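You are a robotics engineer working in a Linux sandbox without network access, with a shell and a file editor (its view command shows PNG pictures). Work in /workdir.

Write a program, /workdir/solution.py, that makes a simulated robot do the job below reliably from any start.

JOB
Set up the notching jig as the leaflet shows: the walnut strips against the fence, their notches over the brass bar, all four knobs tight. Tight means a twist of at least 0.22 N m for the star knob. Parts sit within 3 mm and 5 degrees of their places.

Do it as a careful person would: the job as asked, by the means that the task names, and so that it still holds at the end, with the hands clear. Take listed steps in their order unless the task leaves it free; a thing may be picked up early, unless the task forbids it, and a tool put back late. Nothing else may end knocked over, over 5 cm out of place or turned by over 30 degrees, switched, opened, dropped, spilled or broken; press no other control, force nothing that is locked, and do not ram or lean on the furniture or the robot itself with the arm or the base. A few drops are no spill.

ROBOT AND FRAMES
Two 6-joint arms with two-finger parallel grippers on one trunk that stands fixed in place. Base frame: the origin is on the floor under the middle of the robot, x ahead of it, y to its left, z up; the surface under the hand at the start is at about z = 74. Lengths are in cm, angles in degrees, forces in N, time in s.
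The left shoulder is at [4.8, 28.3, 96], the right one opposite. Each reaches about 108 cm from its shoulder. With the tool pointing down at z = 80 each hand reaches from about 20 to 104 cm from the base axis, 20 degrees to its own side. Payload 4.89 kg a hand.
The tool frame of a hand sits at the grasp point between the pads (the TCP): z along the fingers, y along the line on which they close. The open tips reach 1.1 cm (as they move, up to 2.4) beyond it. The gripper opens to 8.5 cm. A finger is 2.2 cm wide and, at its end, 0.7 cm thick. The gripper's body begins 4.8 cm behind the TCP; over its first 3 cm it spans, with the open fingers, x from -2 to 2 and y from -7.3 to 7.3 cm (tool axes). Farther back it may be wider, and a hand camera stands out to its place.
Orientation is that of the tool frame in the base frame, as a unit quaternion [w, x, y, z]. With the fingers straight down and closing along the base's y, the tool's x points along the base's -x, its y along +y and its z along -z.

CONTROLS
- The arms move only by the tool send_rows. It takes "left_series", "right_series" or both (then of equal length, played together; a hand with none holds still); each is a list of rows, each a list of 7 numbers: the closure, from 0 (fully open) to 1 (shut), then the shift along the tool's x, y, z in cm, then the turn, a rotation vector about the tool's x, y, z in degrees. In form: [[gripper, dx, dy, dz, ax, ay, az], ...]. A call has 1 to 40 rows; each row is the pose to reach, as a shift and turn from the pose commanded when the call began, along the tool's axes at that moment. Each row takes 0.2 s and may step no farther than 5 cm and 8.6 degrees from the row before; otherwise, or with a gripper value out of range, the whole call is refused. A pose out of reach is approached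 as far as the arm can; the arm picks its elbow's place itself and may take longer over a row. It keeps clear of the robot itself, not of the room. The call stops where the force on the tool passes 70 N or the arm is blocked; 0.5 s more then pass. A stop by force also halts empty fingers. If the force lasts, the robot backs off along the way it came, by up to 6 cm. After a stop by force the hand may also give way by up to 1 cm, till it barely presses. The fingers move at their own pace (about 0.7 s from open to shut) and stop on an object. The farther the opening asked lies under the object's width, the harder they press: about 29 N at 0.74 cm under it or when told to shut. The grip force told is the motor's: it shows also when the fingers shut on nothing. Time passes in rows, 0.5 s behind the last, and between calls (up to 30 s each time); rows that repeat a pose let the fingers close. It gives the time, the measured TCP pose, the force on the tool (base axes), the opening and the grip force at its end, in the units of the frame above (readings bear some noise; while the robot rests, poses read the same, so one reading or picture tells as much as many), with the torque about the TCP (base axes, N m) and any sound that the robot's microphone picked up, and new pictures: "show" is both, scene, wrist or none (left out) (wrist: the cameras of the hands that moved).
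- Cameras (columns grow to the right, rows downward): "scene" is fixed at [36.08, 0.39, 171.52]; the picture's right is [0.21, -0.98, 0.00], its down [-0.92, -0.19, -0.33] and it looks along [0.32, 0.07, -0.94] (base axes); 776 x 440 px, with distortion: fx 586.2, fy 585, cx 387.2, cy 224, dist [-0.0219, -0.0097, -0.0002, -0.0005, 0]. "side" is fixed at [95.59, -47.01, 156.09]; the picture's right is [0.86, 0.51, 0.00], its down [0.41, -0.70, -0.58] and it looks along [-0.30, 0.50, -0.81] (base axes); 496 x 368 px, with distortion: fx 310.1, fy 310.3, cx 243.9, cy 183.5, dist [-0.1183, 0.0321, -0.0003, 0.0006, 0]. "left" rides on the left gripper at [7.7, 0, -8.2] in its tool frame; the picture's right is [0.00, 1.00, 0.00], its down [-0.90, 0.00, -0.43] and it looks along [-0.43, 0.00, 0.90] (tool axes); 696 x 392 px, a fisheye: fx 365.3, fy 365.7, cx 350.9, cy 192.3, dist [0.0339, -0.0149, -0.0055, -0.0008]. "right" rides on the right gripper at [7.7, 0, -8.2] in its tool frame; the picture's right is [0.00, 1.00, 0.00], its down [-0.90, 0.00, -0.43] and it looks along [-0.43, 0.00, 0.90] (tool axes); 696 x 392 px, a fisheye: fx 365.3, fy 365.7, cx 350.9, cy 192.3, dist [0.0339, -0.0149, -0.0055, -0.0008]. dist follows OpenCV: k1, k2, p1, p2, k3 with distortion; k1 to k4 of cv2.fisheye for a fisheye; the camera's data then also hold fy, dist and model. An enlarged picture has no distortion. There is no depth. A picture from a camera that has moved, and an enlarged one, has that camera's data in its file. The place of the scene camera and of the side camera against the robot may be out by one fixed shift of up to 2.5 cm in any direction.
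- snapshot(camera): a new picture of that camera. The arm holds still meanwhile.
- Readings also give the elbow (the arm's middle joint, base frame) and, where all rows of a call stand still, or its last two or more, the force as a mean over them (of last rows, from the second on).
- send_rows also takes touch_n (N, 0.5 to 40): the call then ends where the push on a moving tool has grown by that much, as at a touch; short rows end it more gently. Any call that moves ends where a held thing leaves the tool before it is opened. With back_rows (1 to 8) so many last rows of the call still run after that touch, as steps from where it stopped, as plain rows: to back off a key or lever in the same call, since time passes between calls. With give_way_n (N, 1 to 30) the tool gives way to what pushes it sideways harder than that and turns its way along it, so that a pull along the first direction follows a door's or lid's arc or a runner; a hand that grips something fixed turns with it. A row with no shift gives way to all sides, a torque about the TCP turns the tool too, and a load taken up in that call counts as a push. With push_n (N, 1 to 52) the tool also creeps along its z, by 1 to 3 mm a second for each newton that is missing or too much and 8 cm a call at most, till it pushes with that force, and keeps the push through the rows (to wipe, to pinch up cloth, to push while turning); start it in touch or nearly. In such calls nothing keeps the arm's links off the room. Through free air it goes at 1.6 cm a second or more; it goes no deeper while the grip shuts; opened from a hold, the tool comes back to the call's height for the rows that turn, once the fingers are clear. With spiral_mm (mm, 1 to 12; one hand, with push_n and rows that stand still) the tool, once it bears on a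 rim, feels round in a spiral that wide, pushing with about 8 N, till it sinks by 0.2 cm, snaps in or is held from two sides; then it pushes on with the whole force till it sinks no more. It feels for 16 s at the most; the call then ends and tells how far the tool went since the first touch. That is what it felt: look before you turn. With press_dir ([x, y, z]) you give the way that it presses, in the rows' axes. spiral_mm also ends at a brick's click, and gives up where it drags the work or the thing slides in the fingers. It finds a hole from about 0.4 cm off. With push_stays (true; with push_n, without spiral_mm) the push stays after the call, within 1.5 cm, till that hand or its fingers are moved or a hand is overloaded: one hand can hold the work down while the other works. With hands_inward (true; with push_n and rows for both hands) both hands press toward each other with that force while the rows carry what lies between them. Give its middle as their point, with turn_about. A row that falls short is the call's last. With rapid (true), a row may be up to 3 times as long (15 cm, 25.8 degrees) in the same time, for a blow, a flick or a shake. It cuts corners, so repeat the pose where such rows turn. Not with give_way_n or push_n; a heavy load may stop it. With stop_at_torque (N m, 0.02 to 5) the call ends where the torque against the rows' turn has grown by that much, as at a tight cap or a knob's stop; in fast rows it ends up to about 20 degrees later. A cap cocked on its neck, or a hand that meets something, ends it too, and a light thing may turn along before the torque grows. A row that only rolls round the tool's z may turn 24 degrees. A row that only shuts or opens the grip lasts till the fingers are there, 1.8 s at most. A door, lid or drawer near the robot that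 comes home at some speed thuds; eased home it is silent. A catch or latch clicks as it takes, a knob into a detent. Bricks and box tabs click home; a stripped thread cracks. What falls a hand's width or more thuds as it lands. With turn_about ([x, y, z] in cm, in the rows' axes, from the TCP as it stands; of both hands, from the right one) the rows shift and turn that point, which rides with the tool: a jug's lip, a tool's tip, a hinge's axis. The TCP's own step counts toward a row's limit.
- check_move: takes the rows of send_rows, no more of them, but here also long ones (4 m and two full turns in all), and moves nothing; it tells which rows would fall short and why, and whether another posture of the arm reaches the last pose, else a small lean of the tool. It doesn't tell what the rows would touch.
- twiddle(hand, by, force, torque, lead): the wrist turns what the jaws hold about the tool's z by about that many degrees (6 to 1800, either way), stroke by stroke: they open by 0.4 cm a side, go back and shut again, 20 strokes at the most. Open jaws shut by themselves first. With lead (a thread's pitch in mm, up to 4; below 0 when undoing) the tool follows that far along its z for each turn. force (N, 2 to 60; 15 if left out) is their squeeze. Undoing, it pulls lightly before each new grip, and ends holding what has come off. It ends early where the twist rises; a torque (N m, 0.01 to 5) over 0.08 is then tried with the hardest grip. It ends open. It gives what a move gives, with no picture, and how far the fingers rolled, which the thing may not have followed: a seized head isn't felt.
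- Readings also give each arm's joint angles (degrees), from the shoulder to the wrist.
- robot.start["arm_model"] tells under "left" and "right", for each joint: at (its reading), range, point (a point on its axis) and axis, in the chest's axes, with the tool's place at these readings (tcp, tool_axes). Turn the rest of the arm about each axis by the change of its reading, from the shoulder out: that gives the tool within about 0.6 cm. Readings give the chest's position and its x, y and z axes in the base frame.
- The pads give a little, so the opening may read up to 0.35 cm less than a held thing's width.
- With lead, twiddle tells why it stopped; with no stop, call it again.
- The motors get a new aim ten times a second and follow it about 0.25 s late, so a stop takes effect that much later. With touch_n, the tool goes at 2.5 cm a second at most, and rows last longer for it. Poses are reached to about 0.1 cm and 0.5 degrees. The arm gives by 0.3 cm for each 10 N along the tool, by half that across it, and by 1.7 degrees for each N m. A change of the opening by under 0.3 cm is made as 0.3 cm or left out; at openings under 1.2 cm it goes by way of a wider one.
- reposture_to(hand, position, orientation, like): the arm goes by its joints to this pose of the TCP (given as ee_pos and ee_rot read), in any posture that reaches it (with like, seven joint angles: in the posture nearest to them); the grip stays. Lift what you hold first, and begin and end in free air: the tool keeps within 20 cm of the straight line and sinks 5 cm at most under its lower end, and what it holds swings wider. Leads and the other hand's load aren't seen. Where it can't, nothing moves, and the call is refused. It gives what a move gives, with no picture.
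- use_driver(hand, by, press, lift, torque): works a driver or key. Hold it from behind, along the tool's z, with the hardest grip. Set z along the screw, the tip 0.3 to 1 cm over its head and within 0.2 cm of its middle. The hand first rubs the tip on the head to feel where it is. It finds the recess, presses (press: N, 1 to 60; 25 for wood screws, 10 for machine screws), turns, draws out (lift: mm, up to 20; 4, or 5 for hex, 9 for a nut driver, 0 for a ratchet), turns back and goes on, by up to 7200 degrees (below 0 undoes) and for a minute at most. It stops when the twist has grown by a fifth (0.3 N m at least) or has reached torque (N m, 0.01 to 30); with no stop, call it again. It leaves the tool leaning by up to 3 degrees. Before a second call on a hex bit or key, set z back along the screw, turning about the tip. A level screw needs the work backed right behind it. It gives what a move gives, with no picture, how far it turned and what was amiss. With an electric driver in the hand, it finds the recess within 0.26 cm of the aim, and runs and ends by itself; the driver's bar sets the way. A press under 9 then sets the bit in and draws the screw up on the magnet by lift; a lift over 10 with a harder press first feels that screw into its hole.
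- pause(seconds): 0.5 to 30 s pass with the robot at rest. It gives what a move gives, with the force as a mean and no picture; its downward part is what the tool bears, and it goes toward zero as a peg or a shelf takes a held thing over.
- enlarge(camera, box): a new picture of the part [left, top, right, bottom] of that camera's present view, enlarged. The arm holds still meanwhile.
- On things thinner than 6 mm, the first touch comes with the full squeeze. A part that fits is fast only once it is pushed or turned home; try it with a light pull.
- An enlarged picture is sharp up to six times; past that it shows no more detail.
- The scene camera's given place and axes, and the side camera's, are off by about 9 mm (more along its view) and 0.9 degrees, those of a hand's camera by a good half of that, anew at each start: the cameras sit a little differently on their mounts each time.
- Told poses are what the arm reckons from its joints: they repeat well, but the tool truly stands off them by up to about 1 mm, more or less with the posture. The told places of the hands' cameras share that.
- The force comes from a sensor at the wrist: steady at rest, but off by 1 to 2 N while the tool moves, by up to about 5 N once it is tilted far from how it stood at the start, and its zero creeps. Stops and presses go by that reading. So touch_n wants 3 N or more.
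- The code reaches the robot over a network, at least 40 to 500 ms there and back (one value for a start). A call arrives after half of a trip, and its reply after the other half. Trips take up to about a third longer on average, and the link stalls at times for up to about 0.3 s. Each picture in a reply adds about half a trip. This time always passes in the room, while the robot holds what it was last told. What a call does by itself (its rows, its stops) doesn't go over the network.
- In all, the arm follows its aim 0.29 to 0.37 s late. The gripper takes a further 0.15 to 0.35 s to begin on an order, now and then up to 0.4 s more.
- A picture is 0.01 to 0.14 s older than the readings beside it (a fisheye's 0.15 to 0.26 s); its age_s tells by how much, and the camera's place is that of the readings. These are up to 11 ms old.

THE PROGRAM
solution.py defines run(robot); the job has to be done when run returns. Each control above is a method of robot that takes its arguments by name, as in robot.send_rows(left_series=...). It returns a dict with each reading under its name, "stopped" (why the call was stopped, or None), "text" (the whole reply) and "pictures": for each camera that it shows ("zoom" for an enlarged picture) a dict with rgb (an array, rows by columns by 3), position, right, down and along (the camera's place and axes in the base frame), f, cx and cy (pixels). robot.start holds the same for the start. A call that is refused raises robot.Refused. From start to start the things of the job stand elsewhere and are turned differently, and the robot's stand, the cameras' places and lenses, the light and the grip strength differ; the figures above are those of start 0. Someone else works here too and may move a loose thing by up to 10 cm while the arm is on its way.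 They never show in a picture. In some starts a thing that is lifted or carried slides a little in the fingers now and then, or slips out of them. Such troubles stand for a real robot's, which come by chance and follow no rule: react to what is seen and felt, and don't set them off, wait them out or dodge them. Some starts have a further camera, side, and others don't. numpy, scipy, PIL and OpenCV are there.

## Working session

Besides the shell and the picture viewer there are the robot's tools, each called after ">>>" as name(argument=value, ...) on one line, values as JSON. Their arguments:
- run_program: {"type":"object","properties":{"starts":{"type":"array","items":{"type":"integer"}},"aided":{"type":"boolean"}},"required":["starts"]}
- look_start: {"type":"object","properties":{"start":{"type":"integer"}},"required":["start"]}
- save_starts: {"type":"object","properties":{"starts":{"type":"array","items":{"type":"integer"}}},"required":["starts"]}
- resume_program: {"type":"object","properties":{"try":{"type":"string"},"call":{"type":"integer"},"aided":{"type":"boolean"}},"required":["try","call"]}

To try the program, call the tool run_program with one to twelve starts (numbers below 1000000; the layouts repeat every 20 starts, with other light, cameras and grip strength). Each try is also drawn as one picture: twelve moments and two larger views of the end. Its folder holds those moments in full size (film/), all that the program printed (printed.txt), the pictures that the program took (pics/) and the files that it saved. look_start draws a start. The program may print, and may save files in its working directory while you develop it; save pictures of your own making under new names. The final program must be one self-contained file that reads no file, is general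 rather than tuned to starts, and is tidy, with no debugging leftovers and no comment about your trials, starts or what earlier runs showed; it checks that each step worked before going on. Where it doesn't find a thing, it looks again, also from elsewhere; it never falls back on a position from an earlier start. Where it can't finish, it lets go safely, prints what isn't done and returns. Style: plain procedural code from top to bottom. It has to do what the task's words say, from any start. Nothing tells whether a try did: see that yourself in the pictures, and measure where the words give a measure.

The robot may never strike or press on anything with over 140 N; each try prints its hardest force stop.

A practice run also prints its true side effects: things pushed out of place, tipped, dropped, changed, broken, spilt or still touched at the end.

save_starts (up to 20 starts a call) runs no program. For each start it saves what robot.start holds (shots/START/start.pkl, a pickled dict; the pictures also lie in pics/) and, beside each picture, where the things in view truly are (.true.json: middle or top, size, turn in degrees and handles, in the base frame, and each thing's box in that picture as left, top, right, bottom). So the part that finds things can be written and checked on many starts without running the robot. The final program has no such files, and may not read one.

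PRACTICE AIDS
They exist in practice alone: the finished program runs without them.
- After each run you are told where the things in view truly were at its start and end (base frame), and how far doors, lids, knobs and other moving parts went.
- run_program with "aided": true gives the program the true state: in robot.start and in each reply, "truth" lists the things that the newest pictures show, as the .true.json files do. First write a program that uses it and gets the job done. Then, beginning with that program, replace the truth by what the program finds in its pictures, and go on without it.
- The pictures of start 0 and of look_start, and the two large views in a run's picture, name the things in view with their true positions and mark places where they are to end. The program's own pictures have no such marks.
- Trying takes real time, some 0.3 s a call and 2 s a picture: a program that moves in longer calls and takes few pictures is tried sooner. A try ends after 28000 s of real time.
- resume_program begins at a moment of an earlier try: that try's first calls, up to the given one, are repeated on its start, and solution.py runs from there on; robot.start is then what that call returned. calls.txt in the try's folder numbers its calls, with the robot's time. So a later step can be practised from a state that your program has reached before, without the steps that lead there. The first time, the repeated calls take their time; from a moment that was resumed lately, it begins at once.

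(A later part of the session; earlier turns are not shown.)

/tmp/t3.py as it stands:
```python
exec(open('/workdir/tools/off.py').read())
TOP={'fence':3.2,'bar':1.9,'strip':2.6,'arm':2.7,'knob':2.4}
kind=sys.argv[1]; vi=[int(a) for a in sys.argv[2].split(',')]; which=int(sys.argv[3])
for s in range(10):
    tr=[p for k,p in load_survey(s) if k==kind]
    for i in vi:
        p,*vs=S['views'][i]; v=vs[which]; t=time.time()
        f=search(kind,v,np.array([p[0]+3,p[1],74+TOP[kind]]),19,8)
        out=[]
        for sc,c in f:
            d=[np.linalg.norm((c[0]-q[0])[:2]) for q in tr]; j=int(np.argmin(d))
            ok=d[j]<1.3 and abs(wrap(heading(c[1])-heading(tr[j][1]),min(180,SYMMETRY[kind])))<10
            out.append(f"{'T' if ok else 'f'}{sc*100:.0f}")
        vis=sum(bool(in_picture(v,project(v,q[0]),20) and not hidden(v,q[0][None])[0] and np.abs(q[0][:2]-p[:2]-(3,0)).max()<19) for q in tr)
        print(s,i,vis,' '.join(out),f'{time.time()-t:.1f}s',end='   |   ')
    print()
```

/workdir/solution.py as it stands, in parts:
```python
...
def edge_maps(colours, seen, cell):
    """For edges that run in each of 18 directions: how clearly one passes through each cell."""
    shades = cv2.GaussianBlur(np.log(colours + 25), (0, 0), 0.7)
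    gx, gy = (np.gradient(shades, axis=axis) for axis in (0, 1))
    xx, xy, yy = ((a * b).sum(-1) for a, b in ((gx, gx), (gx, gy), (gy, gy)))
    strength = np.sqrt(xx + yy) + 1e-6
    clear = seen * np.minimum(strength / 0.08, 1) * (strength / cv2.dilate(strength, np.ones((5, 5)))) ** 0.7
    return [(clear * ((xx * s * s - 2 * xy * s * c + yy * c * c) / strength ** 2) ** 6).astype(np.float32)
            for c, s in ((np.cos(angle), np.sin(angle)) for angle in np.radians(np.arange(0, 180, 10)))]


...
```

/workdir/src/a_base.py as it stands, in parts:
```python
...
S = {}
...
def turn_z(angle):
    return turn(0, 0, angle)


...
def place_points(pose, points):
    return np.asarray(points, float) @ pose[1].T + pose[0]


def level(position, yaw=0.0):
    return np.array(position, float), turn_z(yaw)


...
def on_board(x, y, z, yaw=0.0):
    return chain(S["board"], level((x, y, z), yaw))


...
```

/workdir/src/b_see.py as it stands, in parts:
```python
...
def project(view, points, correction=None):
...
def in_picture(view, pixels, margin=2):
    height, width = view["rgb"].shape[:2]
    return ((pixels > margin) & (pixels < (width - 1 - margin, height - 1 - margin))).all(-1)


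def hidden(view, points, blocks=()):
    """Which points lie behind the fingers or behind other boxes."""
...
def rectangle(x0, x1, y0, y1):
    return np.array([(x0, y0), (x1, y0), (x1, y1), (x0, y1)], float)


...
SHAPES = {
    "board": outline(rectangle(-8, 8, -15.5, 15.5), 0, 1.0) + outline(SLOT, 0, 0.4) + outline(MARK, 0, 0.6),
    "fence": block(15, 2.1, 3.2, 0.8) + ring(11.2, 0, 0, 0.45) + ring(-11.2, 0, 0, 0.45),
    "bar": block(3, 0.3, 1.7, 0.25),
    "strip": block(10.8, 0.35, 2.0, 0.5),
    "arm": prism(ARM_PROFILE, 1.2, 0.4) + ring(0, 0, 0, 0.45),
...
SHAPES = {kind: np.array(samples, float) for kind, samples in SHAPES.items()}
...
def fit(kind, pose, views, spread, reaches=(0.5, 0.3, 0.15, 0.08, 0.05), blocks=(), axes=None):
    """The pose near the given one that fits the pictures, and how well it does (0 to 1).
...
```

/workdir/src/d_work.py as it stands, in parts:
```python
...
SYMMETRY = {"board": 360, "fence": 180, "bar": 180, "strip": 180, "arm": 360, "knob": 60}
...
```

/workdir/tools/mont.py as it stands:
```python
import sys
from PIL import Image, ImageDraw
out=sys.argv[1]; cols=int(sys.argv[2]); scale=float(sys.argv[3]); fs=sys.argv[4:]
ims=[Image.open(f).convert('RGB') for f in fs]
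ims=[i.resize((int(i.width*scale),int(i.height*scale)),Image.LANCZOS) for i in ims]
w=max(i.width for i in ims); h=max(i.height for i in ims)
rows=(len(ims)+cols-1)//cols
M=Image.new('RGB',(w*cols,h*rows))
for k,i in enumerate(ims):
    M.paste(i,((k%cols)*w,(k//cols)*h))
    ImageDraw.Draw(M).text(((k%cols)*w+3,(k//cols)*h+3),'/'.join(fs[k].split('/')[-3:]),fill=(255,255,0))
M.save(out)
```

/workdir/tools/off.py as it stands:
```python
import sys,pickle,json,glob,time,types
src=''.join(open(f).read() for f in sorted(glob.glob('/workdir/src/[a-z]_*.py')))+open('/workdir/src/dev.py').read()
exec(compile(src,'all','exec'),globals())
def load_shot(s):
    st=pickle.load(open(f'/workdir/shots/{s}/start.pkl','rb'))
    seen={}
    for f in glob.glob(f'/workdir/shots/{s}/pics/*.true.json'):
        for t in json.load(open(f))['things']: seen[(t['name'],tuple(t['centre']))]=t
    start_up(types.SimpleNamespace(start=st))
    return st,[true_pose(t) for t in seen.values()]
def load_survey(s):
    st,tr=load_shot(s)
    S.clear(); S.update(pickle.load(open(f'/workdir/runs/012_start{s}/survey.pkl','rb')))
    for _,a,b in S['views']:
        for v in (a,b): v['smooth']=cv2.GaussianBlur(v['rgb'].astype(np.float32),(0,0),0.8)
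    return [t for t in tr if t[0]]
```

```bash
cd /workdir && cat > /tmp/t4.py <<'EOF'
exec(open('/workdir/tools/off.py').read())
from collections import defaultdict
D=defaultdict(list)
def col(v,pose,pts):
    P=place_points(pose,pts); q=project(v,P); ok=in_picture(v,q)&~hidden(v,P)
    if ok.mean()<.8: return None
    return np.median(cv2.remap(v['smooth'],q[ok][None].astype(np.float32),None,cv2.INTER_LINEAR)[0],0)
line=lambda L,y=0:[(x,y,0) for x in np.linspace(-L,L,11)]
for s in range(10):
    tr=load_survey(s); b=S['board']; rx=-1 if s else 0
    items=[(k,p,line({'bar':2.5,'strip':9,'fence':9,'arm':3.5,'board':6}[k],2 if k=='board' else 0)) for k,p in tr if k!='knob']
    items+=[('knob',p,[(1.2*np.cos(a),1.2*np.sin(a),0) for a in range(6)]) for k,p in tr if k=='knob']
    items+=[('table',on_board(-10.5,0,-2,90),line(14)),('rack',on_board(rx,22.4,-.7),line(9))]
    if s not in(3,7): items+=[('slot',on_board(-17+rx,25.5,-.9,90),line(2))]
    if s in(3,9): items+=[('groove',on_board(rx,31.4,-1.2),line(9))]
    for i,(p,v,z) in enumerate(S['views']):
      for w in (v,z):
        ref=np.percentile(w['smooth'][::4,::4,0],95)
        for k,q,pts in items:
            if np.linalg.norm(q[0][:2]-p[:2])>22: continue
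            c=col(w,q,pts)
            if c is not None:
                c=c+5; D[k].append((np.log(c[0]/c[1]),np.log(c[1]/c[2]),np.log(c[0]/ref)))
for k,v in D.items():
    v=np.array(v); print(f'{k:7}',len(v),'r/g',np.percentile(v[:,0],[0,10,50,90,100]),'g/b',np.percentile(v[:,1],[0,10,50,90,100]),'lum',np.percentile(v[:,2],[0,10,50,90,100]))
EOF
python3 /tmp/t4.py
```

```text
strip   152 r/g [0.14 0.27 0.31 0.35 0.38] g/b [0.2  0.24 0.29 0.33 0.37] lum [-0.98 -0.84 -0.73 -0.59 -0.51]
rack    38 r/g [0.14 0.16 0.19 0.23 0.25] g/b [0.4  0.43 0.48 0.52 0.55] lum [-0.32 -0.28 -0.2  -0.08  0.02]
bar     23 r/g [-0.    0.02  0.08  0.21  0.24] g/b [0.07 0.19 0.64 0.81 0.85] lum [-0.39 -0.18  0.07  0.43  0.53]
slot    16 r/g [0.2  0.2  0.23 0.26 0.27] g/b [0.44 0.45 0.52 0.55 0.57] lum [-0.51 -0.4  -0.28 -0.21 -0.17]
board   20 r/g [0.   0.01 0.11 0.14 0.17] g/b [0.12 0.19 0.26 0.3  0.32] lum [-0.1  -0.06 -0.02  0.02  0.02]
fence   22 r/g [0.01 0.09 0.16 0.2  0.22] g/b [0.33 0.42 0.48 0.52 0.54] lum [-0.29 -0.22 -0.13  0.02  0.03]
arm     51 r/g [0.02 0.13 0.21 0.25 0.27] g/b [0.28 0.31 0.35 0.38 0.39] lum [-0.42 -0.28 -0.07  0.01  0.02]
table   20 r/g [-0.27 -0.24 -0.18 -0.13 -0.1 ] g/b [0.15 0.16 0.2  0.24 0.24] lum [-1.1  -1.   -0.88 -0.72 -0.57]
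knob    128 r/g [-0.09 -0.06  0.01  0.06  0.09] g/b [-0.02 -0.01  0.05  0.09  0.13] lum [-1.58 -1.41 -1.15 -0.71 -0.37]
groove  6 r/g [0.15 0.16 0.18 0.21 0.21] g/b [0.48 0.48 0.52 0.56 0.56] lum [-0.46 -0.46 -0.39 -0.28 -0.22]
```

```bash
cd /workdir && cat > src/c_find.py <<'EOF'


# ---------------------------------------------------------------- searching pictures

CELL = {"board": 0.3, "fence": 0.2, "bar": 0.1, "strip": 0.12, "arm": 0.15, "knob": 0.12}


def plan_view(view, middle, size, cell):
    """A level square round the middle as seen from straight above: its points, their shades, and which are seen."""
    steps = np.arange(-size, size, cell)
    points = middle + np.stack(np.meshgrid(steps, steps, [0.0], indexing="ij"), -1)[:, :, 0]
    pixels = project(view, points)
    colours = cv2.remap(view["smooth"], pixels.astype(np.float32), None, cv2.INTER_LINEAR,
                        borderMode=cv2.BORDER_REPLICATE)
    return points, np.log(colours + 15), in_picture(view, pixels) & ~hidden(view, points)


def edge_maps(shades, seen):
    """For edges that run in each of 18 directions: how clearly one passes through each cell."""
    gx, gy = np.gradient(cv2.GaussianBlur(shades, (0, 0), 0.7), axis=(0, 1))
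    xx, xy, yy = ((a * b).sum(-1) for a, b in ((gx, gx), (gx, gy), (gy, gy)))
    strength = np.sqrt(xx + yy) + 1e-6
    clear = seen * np.minimum(strength / 0.08, 1) * (strength / cv2.dilate(strength, np.ones((5, 5)))) ** 0.7
    return [(clear * ((xx * s * s - 2 * xy * s * c + yy * c * c) / strength ** 2) ** 6).astype(np.float32)
            for c, s in ((np.cos(angle), np.sin(angle)) for angle in np.radians(np.arange(0, 180, 10)))]


def material_map(kind, shades, cell):
    """How much each cell looks like the stuff that this kind of thing is made of."""
    red, green, blue = np.moveaxis(shades, -1, 0)
    if kind == "knob":
        return np.ones_like(red)
    if kind == "strip":
        darker = cv2.dilate(red, np.ones((int(8 / cell),) * 2)) - red
        return np.clip((red - green - 0.45 * np.abs(green - blue)) / 0.06, 0, 1) * np.clip(darker / 0.3, 0, 1)
    warm = np.clip((red - green + 0.08) / 0.06, 0, 1)
    if kind == "bar":
        return warm * np.clip((red - cv2.GaussianBlur(red, (0, 0), 0.6 / cell)) / 0.1, 0, 1)
    return warm


def search(kind, view, middle, size, count=6):
    """The level poses at the middle's height whose top face agrees best with the picture, with their scores."""
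    samples = SHAPES[kind][np.abs(SHAPES[kind][:, 0, 2]) < 0.01]
    samples = samples[np.linspace(0, len(samples) - 1, min(70, len(samples))).astype(int)]
    spine = np.outer(np.linspace(0.95 * samples[:, 0, 0].min(), 0.95 * samples[:, 0, 0].max(), 16), (1, 0, 0))
    radius, cell = np.linalg.norm(samples[:, 0], axis=1).max(), CELL[kind]
    margin = int(radius / cell) + 2
    points, shades, seen = plan_view(view, middle, size + margin * cell, cell)
    maps, material, inner = edge_maps(shades, seen), material_map(kind, shades, cell), len(points) - 2 * margin

    def shifted(cells, offset):
        i, j = np.round(offset[:2] / cell).astype(int) + margin
        return cells[i:i + inner, j:j + inner]

    best, yaws = np.zeros((2, inner, inner), np.float32)
    for yaw in np.arange(0, SYMMETRY[kind], min(5, np.degrees(1.5 * cell / radius))):
        score = sum(shifted(maps[round(np.degrees(np.arctan2(way[1], way[0])) / 10) % 18], point)
                    for point, way in samples[:, :2] @ turn_z(yaw).T) / len(samples)
        score *= sum(shifted(material, point) for point in spine @ turn_z(yaw).T) / len(spine)
        yaws[score > best] = yaw
        best = np.maximum(best, score)
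    found = []
    for _ in range(count):
        i, j = np.unravel_index(np.argmax(best), best.shape)
        found.append((float(best[i, j]), level(points[i + margin, j + margin], yaws[i, j])))
        reach = 0.5 * radius * turn_z(yaws[i, j])[1::-1, 0] / cell
        cv2.line(best, np.int32((j, i) - reach), np.int32((j, i) + reach), 0, int(2.4 / cell))
    return found
EOF
for a in "fence 2 0" "bar 1,2 0" "bar 1 1" "strip 0 0" "strip 0 1" "arm 3 0"; do echo == $a; python3 /tmp/t3.py $a | cut -c1-120; done
```

```text
== fence 2 0
0 2 1 T83 f37 f37 f36 f36 f34 f33 f33 0.4s   |   
1 2 1 T79 f42 f39 f37 f37 f34 f33 f33 0.5s   |   
2 2 1 T85 f38 f35 f34 f32 f32 f31 T31 0.4s   |   
3 2 1 T82 f37 f34 f33 f31 f30 f30 f28 0.4s   |   
4 2 1 T81 f47 f39 f36 f34 f34 f31 f31 0.4s   |   
5 2 1 T79 f42 f37 f32 T32 f32 f31 f31 0.4s   |   
6 2 1 T88 f39 f38 f34 f33 f32 f31 f31 0.4s   |   
7 2 1 T82 f38 f36 f33 T33 f29 f29 f28 0.4s   |   
8 2 1 T83 f39 T34 f32 f30 f30 f29 f26 0.4s   |   
9 2 1 T87 f40 f36 f35 f33 f31 T31 f29 0.5s   |   
== bar 1,2 0
0 1 1 T81 f55 f54 f54 f53 f52 f51 f50 0.5s   |   0 2 0 f51 f51 f49 f47 f47 f46 f46 f46 0.5s   |   
1 1 1 T77 f59 f55 f52 f51 f51 f50 f49 0.4s   |   1 2 1 T70 f48 f48 f48 f47 f46 f45 f45 0.4s   |   
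2 1 1 T85 f60 f57 f56 f55 f55 f55 f55 0.4s   |   2 2 0 f50 f49 f47 f47 f45 f45 f45 f45 0.4s   |   
3 1 1 T67 f66 f61 f54 f53 f53 f52 f52 0.6s   |   3 2 0 f48 f47 f46 f45 f44 f44 f44 f43 0.5s   |   
4 1 1 T77 f66 f63 f60 f58 f54 f54 f54 0.4s   |   4 2 0 f48 f47 f46 f46 f45 f45 f45 f45 0.4s   |   
5 1 1 T75 f56 f54 f54 f53 f52 f51 f51 0.4s   |   5 2 0 f52 f51 f49 f47 f46 f44 f43 f42 0.4s   |   
6 1 1 T73 f66 f63 f55 f54 f54 f54 f52 0.4s   |   6 2 0 f48 f46 f46 f46 f46 f45 f44 f44 0.4s   |   
7 1 1 f69 T68 f59 f55 f52 f51 f50 f50 0.4s   |   7 2 0 f47 f47 f47 f46 f45 f45 f43 f42 0.4s   |   
8 1 1 T79 f63 f56 f56 f55 f55 f54 f52 0.4s   |   8 2 0 f50 f50 f50 f47 f46 f46 f45 f44 0.4s   |   
9 1 1 T80 f74 f74 f70 f70 f55 f53 f52 0.4s   |   9 2 0 f51 f49 f47 f46 f46 f46 f45 f44 0.4s   |   
== bar 1 1
0 1 1 T84 f74 f71 f64 f59 f57 f56 f54 0.4s   |   
1 1 1 f77 T75 f72 f65 f62 f60 f58 f56 0.4s   |   
2 1 1 T81 f76 f72 f69 f66 f62 f56 f53 0.4s   |   
3 1 1 f78 T72 f71 f60 f58 f55 f55 f54 0.4s   |   
4 1 1 T77 f77 f72 f66 f62 f60 f58 f55 0.4s   |   
5 1 1 f77 T76 f72 f64 f61 f58 f58 f57 0.4s   |   
6 1 1 T74 f73 f69 f67 f64 f64 f55 f54 0.4s   |   
7 1 1 f77 f75 T72 f69 f63 f62 f57 f55 0.4s   |   
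8 1 1 T80 f76 f72 f66 f63 f61 f60 f58 0.4s   |   
9 1 1 T80 f79 f76 f75 f71 f62 f59 f57 0.4s   |   
== strip 0 0
0 0 4 T84 T81 T79 T70 f43 f37 f36 f35 0.9s   |   
1 0 4 T80 T80 T77 T72 f39 f39 f39 f36 0.8s   |   
2 0 4 T83 T81 T79 T70 f37 f36 f36 f36 0.8s   |   
3 0 4 T85 T80 T78 T77 f39 f37 f37 f36 0.8s   |   
4 0 4 T83 T82 T76 T67 f45 f36 f36 f36 0.9s   |   
5 0 4 T84 T80 T78 T78 f36 f36 f35 f34 0.8s   |   
6 0 4 T82 T79 T77 T71 f36 f36 f35 f35 0.9s   |   
7 0 4 T84 T80 T78 T74 f36 f36 f35 f35 1.0s   |   
8 0 4 T86 T81 T80 T79 f38 f37 f36 f36 0.8s   |   
9 0 4 T82 T81 T81 T76 f41 f37 f36 f35 0.8s   |   
== strip 0 1
0 0 4 T88 T87 T85 T71 f40 f38 f38 f37 1.0s   |   
1 0 4 T94 T89 T87 T65 f47 f44 f42 f41 0.8s   |   
2 0 4 T91 T87 T84 T73 f39 f39 f39 f38 0.8s   |   
3 0 4 T85 T85 T80 T75 f38 f37 f37 f37 0.8s   |   
4 0 4 T94 T88 T86 T77 f43 f42 f41 f39 0.9s   |   
5 0 4 T94 T87 T86 T70 f41 f40 f39 f38 0.8s   |   
6 0 4 T93 T86 T85 T76 f40 f39 f39 f38 0.8s   |   
7 0 4 T94 T87 T85 T72 f42 f41 f38 f38 0.7s   |   
8 0 4 T94 T88 T84 T75 f41 f41 f40 f38 0.8s   |   
9 0 4 T93 T87 T85 T72 f46 f40 f39 f37 0.8s   |   
== arm 3 0
0 3 2 T72 T70 f40 f40 f40 f40 f40 f37 0.5s   |   
1 3 2 T81 T77 f47 f40 f39 f39 f39 f38 0.4s   |   
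2 3 2 T84 T79 f41 f40 f40 f39 f38 f32 0.4s   |   
3 3 2 T86 T82 f44 f42 f42 f40 f40 f40 0.4s   |   
4 3 2 T88 T81 f45 f40 f38 f38 f38 f38 0.4s   |   
5 3 2 T80 T73 f42 f40 f40 f40 f39 f38 0.4s   |   
6 3 1 T75 f62 f44 f44 f42 f40 f40 f39 0.4s   |   
7 3 2 T76 T73 f40 f40 f40 f40 f38 f38 0.4s   |   
8 3 2 T82 T75 f48 f41 f40 f40 f37 f35 0.4s   |   
9 3 2 T75 T68 f43 f43 f43 f40 f40 f39 0.4s   |   
```

```bash
cd /workdir && python3 - <<'EOF'
s=open('src/c_find.py').read()
old=s[s.index("        score = sum(shifted(maps"):s.index("        yaws[score > best]")]
new='''        score = sum(shifted(material, point) for point in spine @ turn_z(yaw).T) / len(spine)
        for group in (samples[lengthwise], samples[~lengthwise]):
            score *= np.sqrt(sum(shifted(maps[round(np.degrees(np.arctan2(way[1], way[0])) / 10) % 18], point)
                                 for point, way in group[:, :2] @ turn_z(yaw).T) / len(group))
'''
s=s.replace(old,new)
s=s.replace("    radius, cell =","    lengthwise = np.abs(samples[:, 1, 0]) > 0.7\n    radius, cell =")
open('src/c_find.py','w').write(s)
EOF
for a in "fence 2 0" "bar 1 0" "bar 1 1" "strip 0 0" "strip 0 1" "arm 3 0" "knob 4 0"; do echo == $a; python3 /tmp/t3.py $a | cut -c1-40 | paste - - ; done
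```

```text
== fence 2 0
0 2 1 T77 f33 f33 f31 f28 T27 f25 f24 0.	1 2 1 T79 f43 T35 f34 f29 f28 f27 f26 0.
2 2 1 T83 f35 f34 f34 T32 f27 f27 f25 0.	3 2 1 T79 f33 f33 f29 T29 f28 f26 f23 0.
4 2 1 T76 f35 f33 T29 f27 f27 f26 f25 0.	5 2 1 T75 f43 f32 f31 f29 f29 f26 f25 0.
6 2 1 T86 f38 f34 f28 f28 T28 f22 f21 0.	7 2 1 T81 f38 T34 f32 f26 f26 f24 f22 0.
8 2 1 T81 f39 T35 f28 f26 f25 f24 f23 0.	9 2 1 T85 f36 T32 f32 f31 f30 f28 f27 0.
== bar 1 0
0 1 1 T65 f50 f49 f47 f47 f46 f45 f45 0.	1 1 1 T60 f49 f48 f48 f47 f47 f47 f46 0.
2 1 1 T68 f49 f49 f49 f48 f47 f46 f45 0.	3 1 1 T59 f50 f48 f48 f45 f45 f45 f44 0.
4 1 1 T62 f56 f50 f50 f48 f46 f45 f45 0.	5 1 1 T58 f49 f49 f48 f47 f46 f45 f45 0.
6 1 1 f55 f50 f49 f48 f47 T46 f43 f43 0.	7 1 1 T59 f48 f48 f46 f45 f44 f44 f44 0.
8 1 1 T67 f50 f50 f49 f46 f46 f45 f45 0.	9 1 1 T57 f53 f50 f50 f49 f48 f47 f47 0.
== bar 1 1
0 1 1 T70 f53 f50 f50 f50 f49 f48 f48 0.	1 1 1 T62 f52 f51 f51 f51 f49 f49 f49 0.
2 1 1 T68 f55 f51 f50 f49 f49 f48 f48 0.	3 1 1 T60 f58 f53 f52 f49 f49 f48 f47 0.
4 1 1 T61 f52 f52 f51 f51 f49 f49 f47 0.	5 1 1 T62 f52 f50 f50 f50 f50 f49 f49 0.
6 1 1 T57 f57 f49 f49 f48 f48 f47 f46 0.	7 1 1 T60 f55 f54 f52 f52 f50 f49 f49 0.
8 1 1 T72 f54 f52 f51 f50 f49 f48 f48 0.	9 1 1 T60 f60 f52 f52 f51 f50 f50 f49 0.
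== strip 0 0
0 0 4 T80 T76 T74 T73 f36 f20 f20 f20 0.	1 0 4 T78 T75 T75 T72 f31 f30 f20 f20 0.
2 0 4 T79 T78 T73 T72 f15 f14 f14 f14 0.	3 0 4 T82 T80 T76 T48 f15 f13 f13 f12 0.
4 0 4 T79 T78 T72 T71 f36 f31 f21 f21 0.	5 0 4 T79 T77 T76 T72 f32 f24 f19 f18 0.
6 0 4 T76 T76 T75 T70 f28 f19 f16 f16 0.	7 0 4 T83 T78 T77 T71 f20 f16 f15 f14 0.
8 0 4 T81 T76 T74 T70 f26 f19 f18 f16 0.	9 0 4 T80 T78 T75 T46 f20 f14 f14 f13 0.
== strip 0 1
0 0 4 T85 T82 T74 T67 f31 f24 f23 f21 0.	1 0 4 T86 T85 T73 T64 f29 f27 f25 f21 0.
2 0 4 T86 T80 T74 T66 f18 f16 f15 f15 0.	3 0 4 T83 T80 T70 T52 f17 f17 f14 f14 0.
4 0 4 T87 T82 T73 T72 f34 f29 f25 f20 0.	5 0 4 T88 T83 T76 T71 f35 f24 f22 f21 0.
6 0 4 T88 T83 T74 T73 f26 f19 f19 f19 0.	7 0 4 T89 T84 T75 T73 f20 f19 f16 f15 0.
8 0 4 T85 T79 T71 T71 f26 f20 f17 f16 0.	9 0 4 T86 T79 T72 T65 f19 f17 f15 f15 0.
== arm 3 0
0 3 2 T66 T62 f37 f37 f37 f37 f35 f35 0.	1 3 2 T77 T71 f37 f36 f36 f35 f35 f35 0.
2 3 2 T83 T71 f37 f36 f36 f35 f34 f29 0.	3 3 2 T84 T78 f38 f38 f36 f36 f35 f34 0.
4 3 2 T86 T80 f36 f36 f36 f35 f34 f29 0.	5 3 2 T76 T69 f36 f36 f36 f36 f36 f26 0.
6 3 1 T68 f45 f39 f38 f36 f36 f35 f31 0.	7 3 2 T70 T66 f36 f36 f36 f36 f35 f28 0.
8 3 2 T78 T65 f37 f37 f36 f36 f34 f33 0.	9 3 2 T61 f60 f38 f38 f36 f36 f36 f34 0.
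== knob 4 0
0 4 4 T41 T35 T34 T32 f26 f21 f20 f20 0.	1 4 3 T40 T39 T35 T25 f25 f22 f22 f20 0.
2 4 4 T41 T41 T39 T35 f26 T23 f23 f21 0.	3 4 4 T38 T38 T36 T34 f26 f25 f23 f22 0.
4 4 3 T42 T39 T38 T37 f23 f22 f22 f21 0.	5 4 4 T40 T38 T37 T35 f29 f28 f22 f21 0.
6 4 3 T37 T37 T37 f22 f21 f21 f20 f19 0.	7 4 3 T40 T37 T34 f22 f21 f19 f19 f19 0.
8 4 4 T41 T41 T39 T37 f22 f21 f20 f20 0.	9 4 4 T43 T38 T36 T35 f26 f24 f23 f21 0.
```

```bash
cd /workdir && python3 - <<'EOF'
s=open('src/c_find.py').read()
s=s.replace("for group in (samples[lengthwise], samples[~lengthwise]):","for group in groups:").replace("score *= np.sqrt(sum(","score *= np.cbrt(sum(")
s=s.replace("    lengthwise = np.abs(samples[:, 1, 0]) > 0.7\n","    lengthwise, ahead = np.abs(samples[:, 1, 0]) > 0.7, samples[:, 0, 0] > 0\n    groups = samples[lengthwise], samples[~lengthwise & ahead], samples[~lengthwise & ~ahead]\n")
open('src/c_find.py','w').write(s)
EOF
for a in "fence 2 0" "bar 1 0" "bar 1 1" "strip 0 0" "arm 3 0" "knob 4 0"; do echo == $a; python3 /tmp/t3.py $a | cut -c1-30 | paste - - - - -; done
```

```text
== fence 2 0
0 2 1 T74 f28 f27 f26 f26 T25 	1 2 1 T78 f43 T34 f26 f25 f25 	2 2 1 T81 f31 T28 f27 f26 f25 	3 2 1 T77 f30 f26 T25 f23 f23 	4 2 1 T74 f33 T26 f25 f23 f23 
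5 2 1 T74 f44 f29 f27 f24 f24 	6 2 1 T84 f36 f27 f26 T26 f24 	7 2 1 T80 f35 T32 f25 f25 f23 	8 2 1 T80 f40 T33 f25 f25 f23 	9 2 1 T84 T31 f30 f30 f27 f25 
== bar 1 0
0 1 1 T58 f31 f24 f22 f22 f22 	1 1 1 T54 f32 f24 f24 f23 f23 	2 1 1 T61 f33 f31 f26 f25 f24 	3 1 1 T32 f31 f24 f23 f21 f21 	4 1 1 T56 f29 f24 f23 f23 f22 
5 1 1 T50 f28 f26 f24 f23 f21 	6 1 1 T36 f33 f28 f28 f26 f24 	7 1 1 T31 f28 f24 f24 f23 f21 	8 1 1 T62 f25 f24 f23 f22 f21 	9 1 1 T49 f32 f24 f24 f22 f21 
== bar 1 1
0 1 1 T65 f41 f34 f25 f23 f23 	1 1 1 T56 f42 f31 f24 f23 f23 	2 1 1 T62 f42 f30 f28 f27 f25 	3 1 1 f30 T30 f29 f25 f24 f23 	4 1 1 T55 f46 f34 f26 f25 f24 
5 1 1 T56 f42 f30 f27 f24 f24 	6 1 1 T49 f32 f29 f27 f26 f25 	7 1 1 f41 T38 f29 f26 f25 f25 	8 1 1 T68 f45 f25 f25 f24 f23 	9 1 1 T51 f46 f38 f27 f27 f24 
== strip 0 0
0 0 4 T79 T76 T76 T69 f23 f20 	1 0 4 T78 T76 T75 T69 f14 f13 	2 0 4 T78 T77 T73 T71 f15 f14 	3 0 4 T81 T81 T74 T28 f12 f12 	4 0 4 T77 T76 T74 T70 f23 f22 
5 0 4 T77 T76 T76 T70 f24 f16 	6 0 4 T79 T75 T71 T69 f20 f16 	7 0 4 T82 T79 T76 T68 f12 f12 	8 0 4 T79 T73 T73 T66 f14 f14 	9 0 4 T79 T77 T74 T28 f13 f11 
== arm 3 0
0 3 2 T58 T51 f37 f31 f25 f23 	1 3 2 T74 T68 f32 f29 f24 f21 	2 3 2 T82 T62 f33 f28 f22 f20 	3 3 2 T83 T75 f35 f24 f22 f21 	4 3 2 T85 T79 f32 f28 T26 f22 
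5 3 2 T74 T65 f34 f25 f22 f19 	6 3 1 f63 f34 f32 f25 f24 f24 	7 3 2 T68 T59 f39 f22 f21 f19 	8 3 2 T76 T51 f34 f23 f21 f20 	9 3 2 T54 T49 f32 f29 f28 f24 
== knob 4 0
0 4 4 T40 T36 T36 T34 f25 f22 	1 4 3 T41 T39 T35 f26 T23 f23 	2 4 4 T41 T40 T40 T37 f27 f23 	3 4 4 T37 T37 T36 T34 f27 f26 	4 4 3 T43 T40 T40 T36 f25 f23 
5 4 4 T42 T38 T36 T36 f30 f29 	6 4 3 T37 T36 T36 f24 f23 f22 	7 4 3 T41 T35 T34 f23 f23 f22 	8 4 4 T41 T41 T39 T39 f23 f23 	9 4 4 T41 T38 T38 T35 f28 f27 
```

```bash
cd /workdir && cat > /tmp/t5.py <<'EOF'
exec(open('/workdir/tools/off.py').read())
tiles=[]
for s in range(10):
    tr=[p for k,p in load_survey(s) if k=='bar'][0]
    p,w,z=S['views'][1]; w0=S['views'][0][1]
    f=search('bar',z,np.array([p[0]+3,p[1],76]),19,4); out=[]
    im=z['rgb'].copy()
    for n,(sc,c) in enumerate(f):
        ok=np.linalg.norm((c[0]-tr[0])[:2])<.7
        best=max([fit('bar',(c[0]*(1,1,0)+(0,0,74+h),c[1]),[z],(.5,.5,.03,.2,.2,5),(.3,.15,.08,.05)) for h in (1.7,2.35)],key=lambda t:t[1])
        out.append(f"{'T' if ok else 'f'}{sc*100:.0f} q{best[1]:.2f} z{best[0][0][2]:.1f}")
        q=project(z,place_points(c,[(*a,0) for a in rectangle(-3,3,-.3,.3)]))
        cv2.polylines(im,[np.int32(q)],True,[(255,0,0),(0,0,255),(255,0,255),(0,255,255)][n],1)
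    print(s,out); tiles.append(im[130:480,150:550])
cv2.imwrite('/tmp/m2.jpg',np.vstack([np.hstack(tiles[:5]),np.hstack(tiles[5:])])[...,::-1])
EOF
python3 /tmp/t5.py
```

```text
0 ['T63 q0.92 z76.3', 'f39 q0.54 z75.7', 'f32 q0.33 z75.7', 'f26 q0.43 z75.7']
1 ['T53 q0.75 z75.7', 'f43 q0.51 z75.7', 'f30 q0.43 z75.7', 'f24 q0.38 z75.7']
2 ['T59 q0.47 z76.4', 'f42 q0.72 z75.7', 'f30 q0.36 z75.7', 'f28 q0.40 z75.7']
3 ['f30 q0.44 z75.7', 'T29 q0.70 z75.7', 'f29 q0.38 z76.4', 'f26 q0.36 z76.4']
4 ['T54 q0.60 z75.7', 'f46 q0.64 z76.3', 'f32 q0.34 z76.4', 'f28 q0.29 z75.7']
5 ['T55 q0.44 z75.7', 'f40 q0.55 z75.7', 'f32 q0.34 z75.7', 'f28 q0.64 z75.7']
6 ['T48 q0.51 z75.7', 'f33 q0.50 z76.4', 'f30 q0.56 z75.7', 'f27 q0.43 z75.7']
7 ['f43 q0.55 z75.7', 'T39 q0.72 z75.7', 'f28 q0.39 z75.7', 'f26 q0.46 z76.4']
8 ['T69 q0.93 z75.7', 'f44 q0.54 z75.7', 'f25 q0.43 z75.7', 'f25 q0.38 z75.7']
9 ['T48 q0.57 z76.3', 'f45 q0.52 z75.7', 'f37 q0.40 z75.7', 'f28 q0.49 z76.4']
```

View /tmp/m2.jpg

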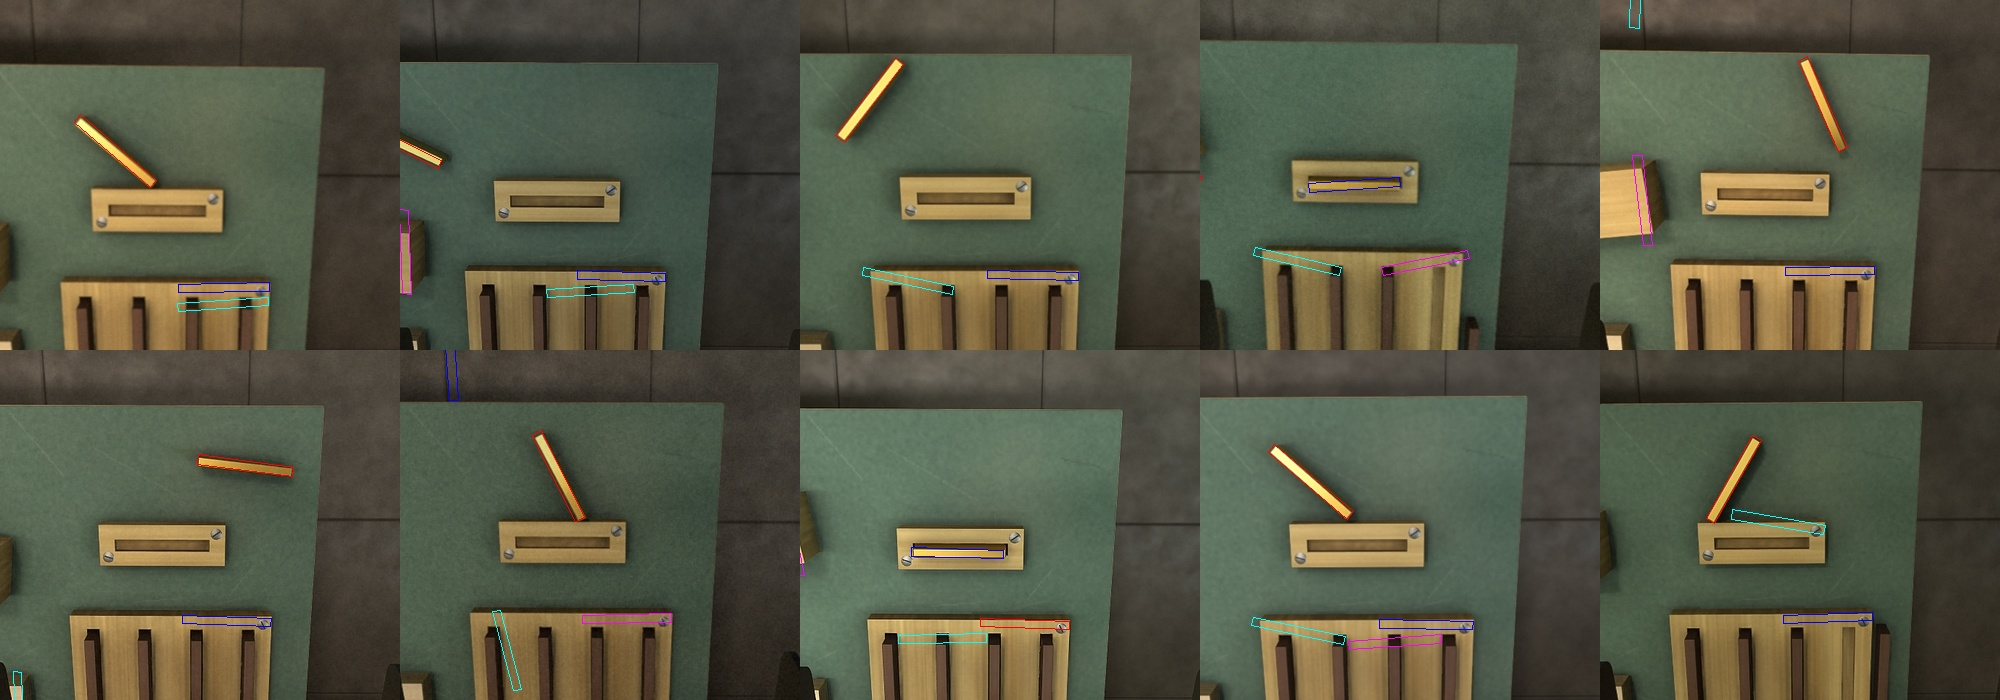

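```bash
cd /workdir && python3 tools/mont.py /tmp/m1.png 4 0.7 runs/010_start0/d122_look_bar.jpg runs/010_start0/d129_held_bar.jpg runs/010_start0/d128_board_board.jpg runs/010_start0/d142_held_strip.jpg runs/010_start0/d215_held_arm.jpg runs/010_start0/d245_held_knob.jpg runs/010_start0/d244_board_board.jpg runs/010_start0/d041_held_fence.jpg
```

```text
(no output)
```

View /tmp/m1.png

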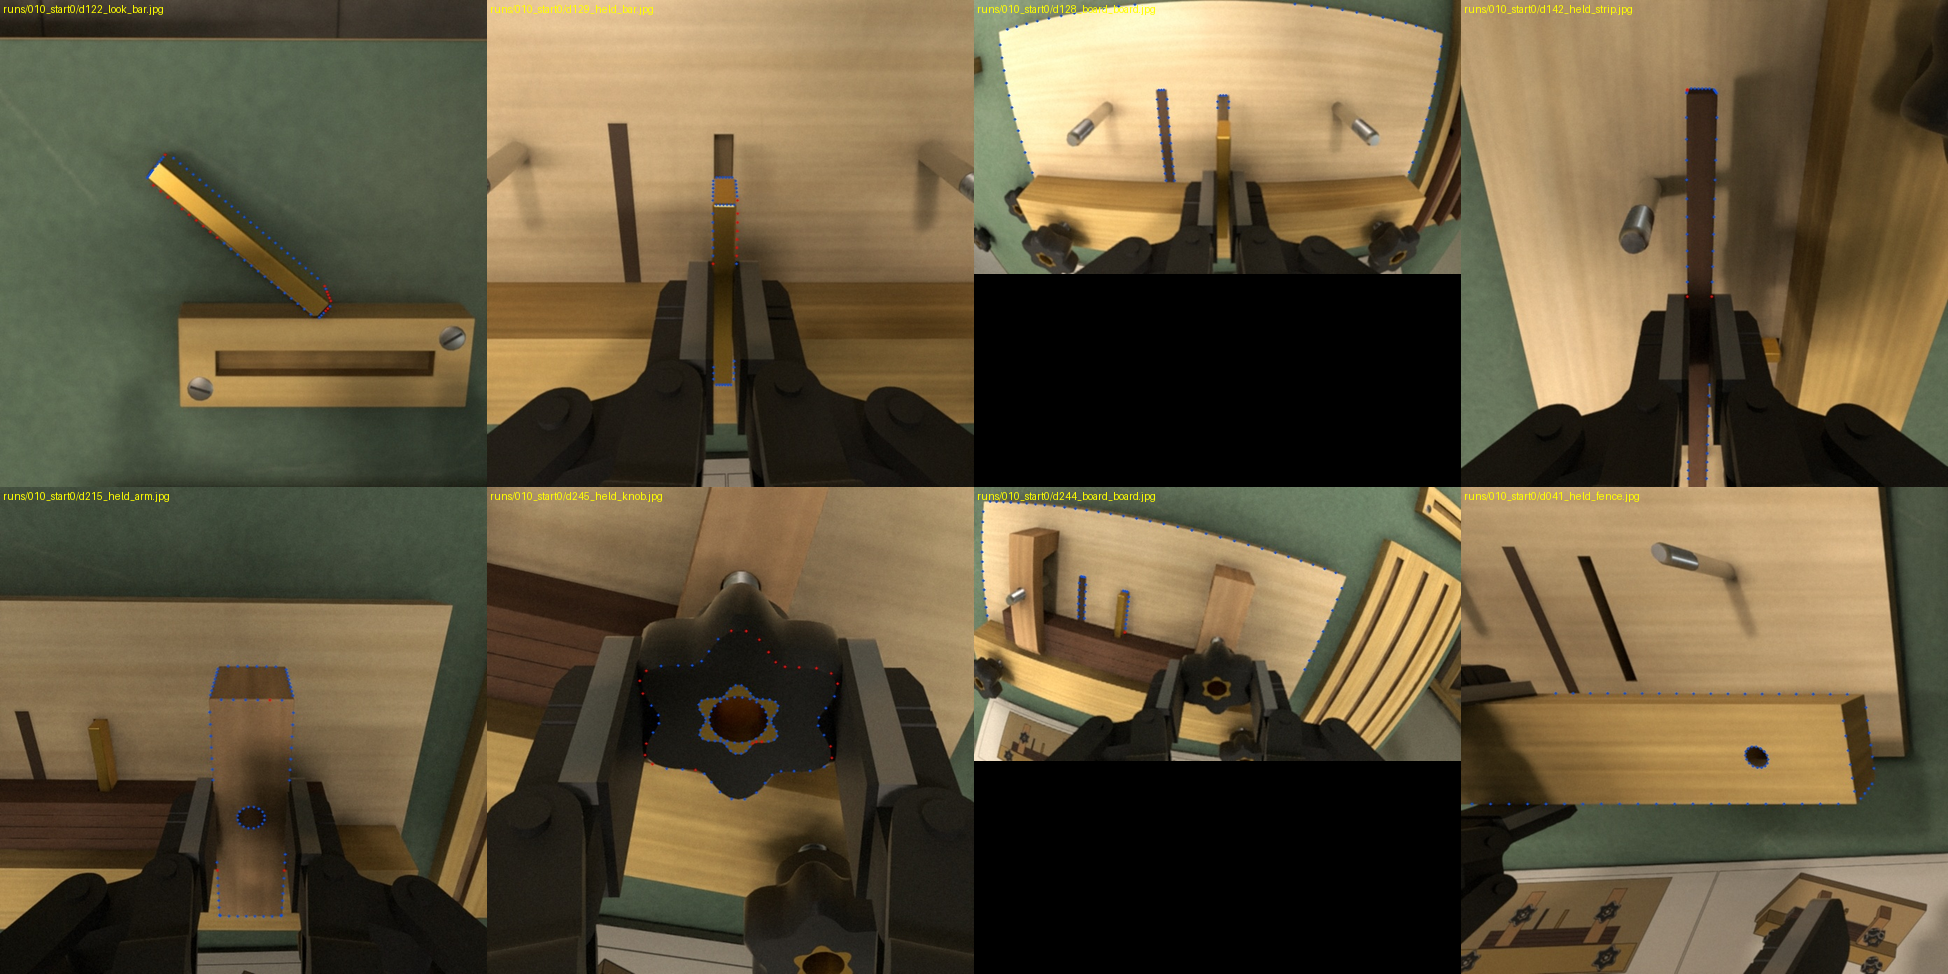

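```bash
cd /workdir && python3 -c "
import pickle
st=pickle.load(open('shots/8/start.pkl','rb'))
print(st.keys())
for h in ('left','right'):
  m=st['arm_model'][h]
  print(m if not isinstance(m,dict) else {k:(v if k!='joints' else [(j['at'],j['range'],j['point']) for j in v]) for k,v in m.items()})
"; grep -h -o "stopped in row.*" runs/0*/printed.txt | sed 's/row [0-9]*//' | sort | uniq -c; sed -n '236,262p' runs/010_start0/printed.txt | cut -c1-170
```

```text
dict_keys(['stopped', 'text', 'clock', 'left_ee_pos', 'left_ee_rot', 'left_contact_force', 'left_torque', 'left_finger_gap', 'left_finger_force', 'left_joint angles', 'left_elbow', 'right_ee_pos', 'right_ee_rot', 'right_contact_force', 'right_torque', 'right_finger_gap', 'right_finger_force', 'right_joint angles', 'right_elbow', 'chest position', 'chest axes', 'pictures', 'arm_model'])
{'at': [17.56, 10.6, 0.0, 96.45, 107.07, 89.93, 17.65], 'range': [[-170.0, 170.0], [-95.0, 112.0], [0.0, 0.0], [2.0, 164.0], [-66.0, 273.0], [-170.0, 170.0], [-175.0, 175.0]], 'point': [[6.0, 42.0, 0.0], [1.84, 28.84, 0.0], [1.84, 28.84, 0.0], [13.24, 38.97, 41.77], [48.97, 27.66, 30.28], [45.14, 15.55, 30.28], [54.67, 12.52, 20.29]], 'axis': [[0.0, 0.0, -1.0], [0.3018, 0.9534, 0.0], [0.0, 0.0, 0.0], [0.3018, 0.9534, 0.0], [-0.3018, -0.9534, 0.0], [0.9534, -0.3018, 0.0004], [0.0, 0.0013, 1.0]], 'slides': [False, False, False, False, False, False, False], 'tcp': [54.67, 12.51, 6.08], 'tool_axes': [[-1.0, -0.0015, 0.0], [-0.0015, 1.0, -0.0013], [0.0, -0.0013, -1.0]]}
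{'at': [-6.32, 0.76, 0.0, 107.22, 107.99, 90.0, -6.31], 'range': [[-170.0, 170.0], [-95.0, 112.0], [0.0, 0.0], [2.0, 164.0], [-66.0, 273.0], [-170.0, 170.0], [-175.0, 175.0]], 'point': [[6.0, -42.0, 0.0], [7.52, -28.28, 0.0], [7.52, -28.28, 0.0], [6.64, -41.37, 42.5], [43.7, -45.47, 30.39], [45.1, -32.85, 30.39], [55.04, -33.95, 20.39]], 'axis': [[0.0, 0.0, 1.0], [0.11, 0.9939, 0.0], [0.0, 0.0, 0.0], [0.11, 0.9939, 0.0], [-0.11, -0.9939, 0.0], [-0.9939, 0.11, -0.0001], [0.0001, 0.0, -1.0]], 'slides': [False, False, False, False, False, False, False], 'tcp': [55.04, -33.95, 6.19], 'tool_axes': [[-1.0, 0.0, -0.0001], [0.0, 1.0, 0.0], [0.0001, 0.0, -1.0]]}
      4 stopped in  (left hand): the force on the tool changed by as much as was asked; the commanded pose now lies on the row's line, as far along as the tool got
     16 stopped in  (right hand): the force on the tool changed by as much as was asked; the commanded pose now lies on the row's line, as far along as the tool got
      5 stopped in  (right hand): the torque grew by the amount asked; the commanded pose is now the measured one
board board [69.5   2.81 75.98] y-0.41 t[-0. -0.] q=1.00 d=[ 0.04 -0.01 -0.  ] y0.03 t[ 0. -0.]
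held arm [67.44 -4.35 82.15] y-0.58 t[-0.1   0.56] q=0.95 d=[ 0.03 -0.01 -0.05] y-0.23 t[0.11 0.57]
  #230 377.5 send r  p[67.37 -4.3  83.79] y-0.5 l0.6 F[-0.4 -0.2  0.1] T[0.02, -0.05, 0.0] g2.39/28.7 
  #231 378.6 send r  p[67.38 -4.3  83.78] y0.1 l0.6 F[-0.7 -0.1  0.5] T[0.02, -0.08, -0.02] g2.39/28.2 
  #232 379.6 send r  p[67.4  -4.41 83.77] y-0.3 l0.6 F[-0.4  0.1 -0.1] T[-0.03, -0.05, -0.01] g2.39/28.5 
  #233 380.7 send r  p[67.35 -4.3  83.87] y-0.3 l0.6 F[-0.8 -0.3 -0.2] T[0.04, -0.1, 0.0] g2.39/28.9 
  #234 384.1 send r {'touch_n': 6} p[67.42 -4.31 80.65] y-0.3 l0.6 F[-0.6 -0.4  0.8] T[0.04, -0.03, 0.02] g2.39/29.0 stopped in row 12 (right hand): the force on the tool
lowered  [ 0.04  0.02 -0.05] y-0.16 t[0.02 0.1 ] q=0.00 
  #235 385.6 send r  p[67.43 -4.31 80.65] y-0.3 l0.6 F[ 0.  -0.3  0.2] T[0.03, 0.02, 0.01] g3.59/0.1 
  #236 386.9 send r  p[67.33 -4.34 85.96] y-0.3 l0.6 F[-0.2 -0.2 -0.5] T[0.02, -0.02, 0.0] g3.59/0.1 
STEP 10 after call 236
  #237 388.7 send r  p[ 78.42 -16.34  84.46] y0.1 l9.6 F[-0.5  0.6 -0.3] T[-0.1, -0.05, 0.02] g8.51/0.0 
look knob [ 77.02 -16.37  76.36] y111.63 t[-0.   -0.01] q=0.93 
  #239 391.0 send r  p[ 77.01 -16.34  79.72] y-8.1 l0.3 F[-0.3  0.   0.6] T[-0.01, -0.03, 0.01] g5.04/0.0 
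  #240 392.9 send r {'touch_n': 5} p[ 77.07 -16.32  77.54] y-8.6 l0.4 F[-0.7 -0.4  0.9] T[0.03, -0.1, 0.01] g5.04/0.1 stopped in row 5 (right hand): the force on the tool
  #241 394.6 send r  p[ 77.06 -16.31  77.56] y-8.6 l0.4 F[-0.7  0.   0.1] T[-0.01, -0.08, 0.0] g3.48/29.0 
  #242 395.7 send r  p[ 77.05 -16.34  79.53] y-8.6 l0.4 F[-0.7  0.4 -0.6] T[-0.05, -0.09, 0.0] g3.48/29.6 
  #243 400.0 send r  p[67.58 10.11 84.75] y14.1 l0.2 F[-0.3 -0.3  0.4] T[0.03, -0.03, 0.0] g3.48/28.5 
board board [69.45  2.81 75.98] y-0.41 t[-0. -0.] q=0.99 d=[-0.05  0.    0.  ] y0.00 t[-0.  0.]
held knob [67.63 10.09 83.5 ] y13.87 t[0.66 0.74] q=0.94 d=[ 0.08  0.03 -0.06] y-0.50 t[0.47 0.51]
  #246 401.4 send r  p[67.4   9.99 84.75] y15.3 l1.2 F[-1.1 -0.4 -0.1] T[0.05, -0.16, 0.0] g3.48/28.1 
  #247 402.4 send r  p[67.46 10.11 84.73] y14.8 l1.1 F[-0.6  0.1 -0.2] T[-0.01, -0.08, -0.02] g3.48/29.0 
  #248 403.5 send r  p[67.39 10.   84.71] y14.8 l1.1 F[-0.6  0.   0.2] T[-0.02, -0.05, -0.01] g3.48/29.3 
  #249 404.6 send r  p[67.48 10.09 84.69] y14.8 l1.1 F[-0.6 -0.5  0. ] T[0.06, -0.07, 0.0] g3.48/29.2 
  #250 406.5 send r {'touch_n': 4} p[67.45 10.09 83.49] y14.8 l1.1 F[-0.1 -0.1  0.5] T[-0.04, 0.01, 0.01] g3.44/28.6 stopped in row 7 (right hand): the force on the tool 
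lowered  [0.03 0.03 0.66] y-0.03 t[ 0.09 -0.12] q=0.00 
  #251 408.8 send r {'stop_at_torque': 0.12} p[67.44 10.05 83.42] y-105.1 l0.6 F[0.2 0.7 0.7] T[-0.2, 0.12, 0.0] g3.44/28.9 
```

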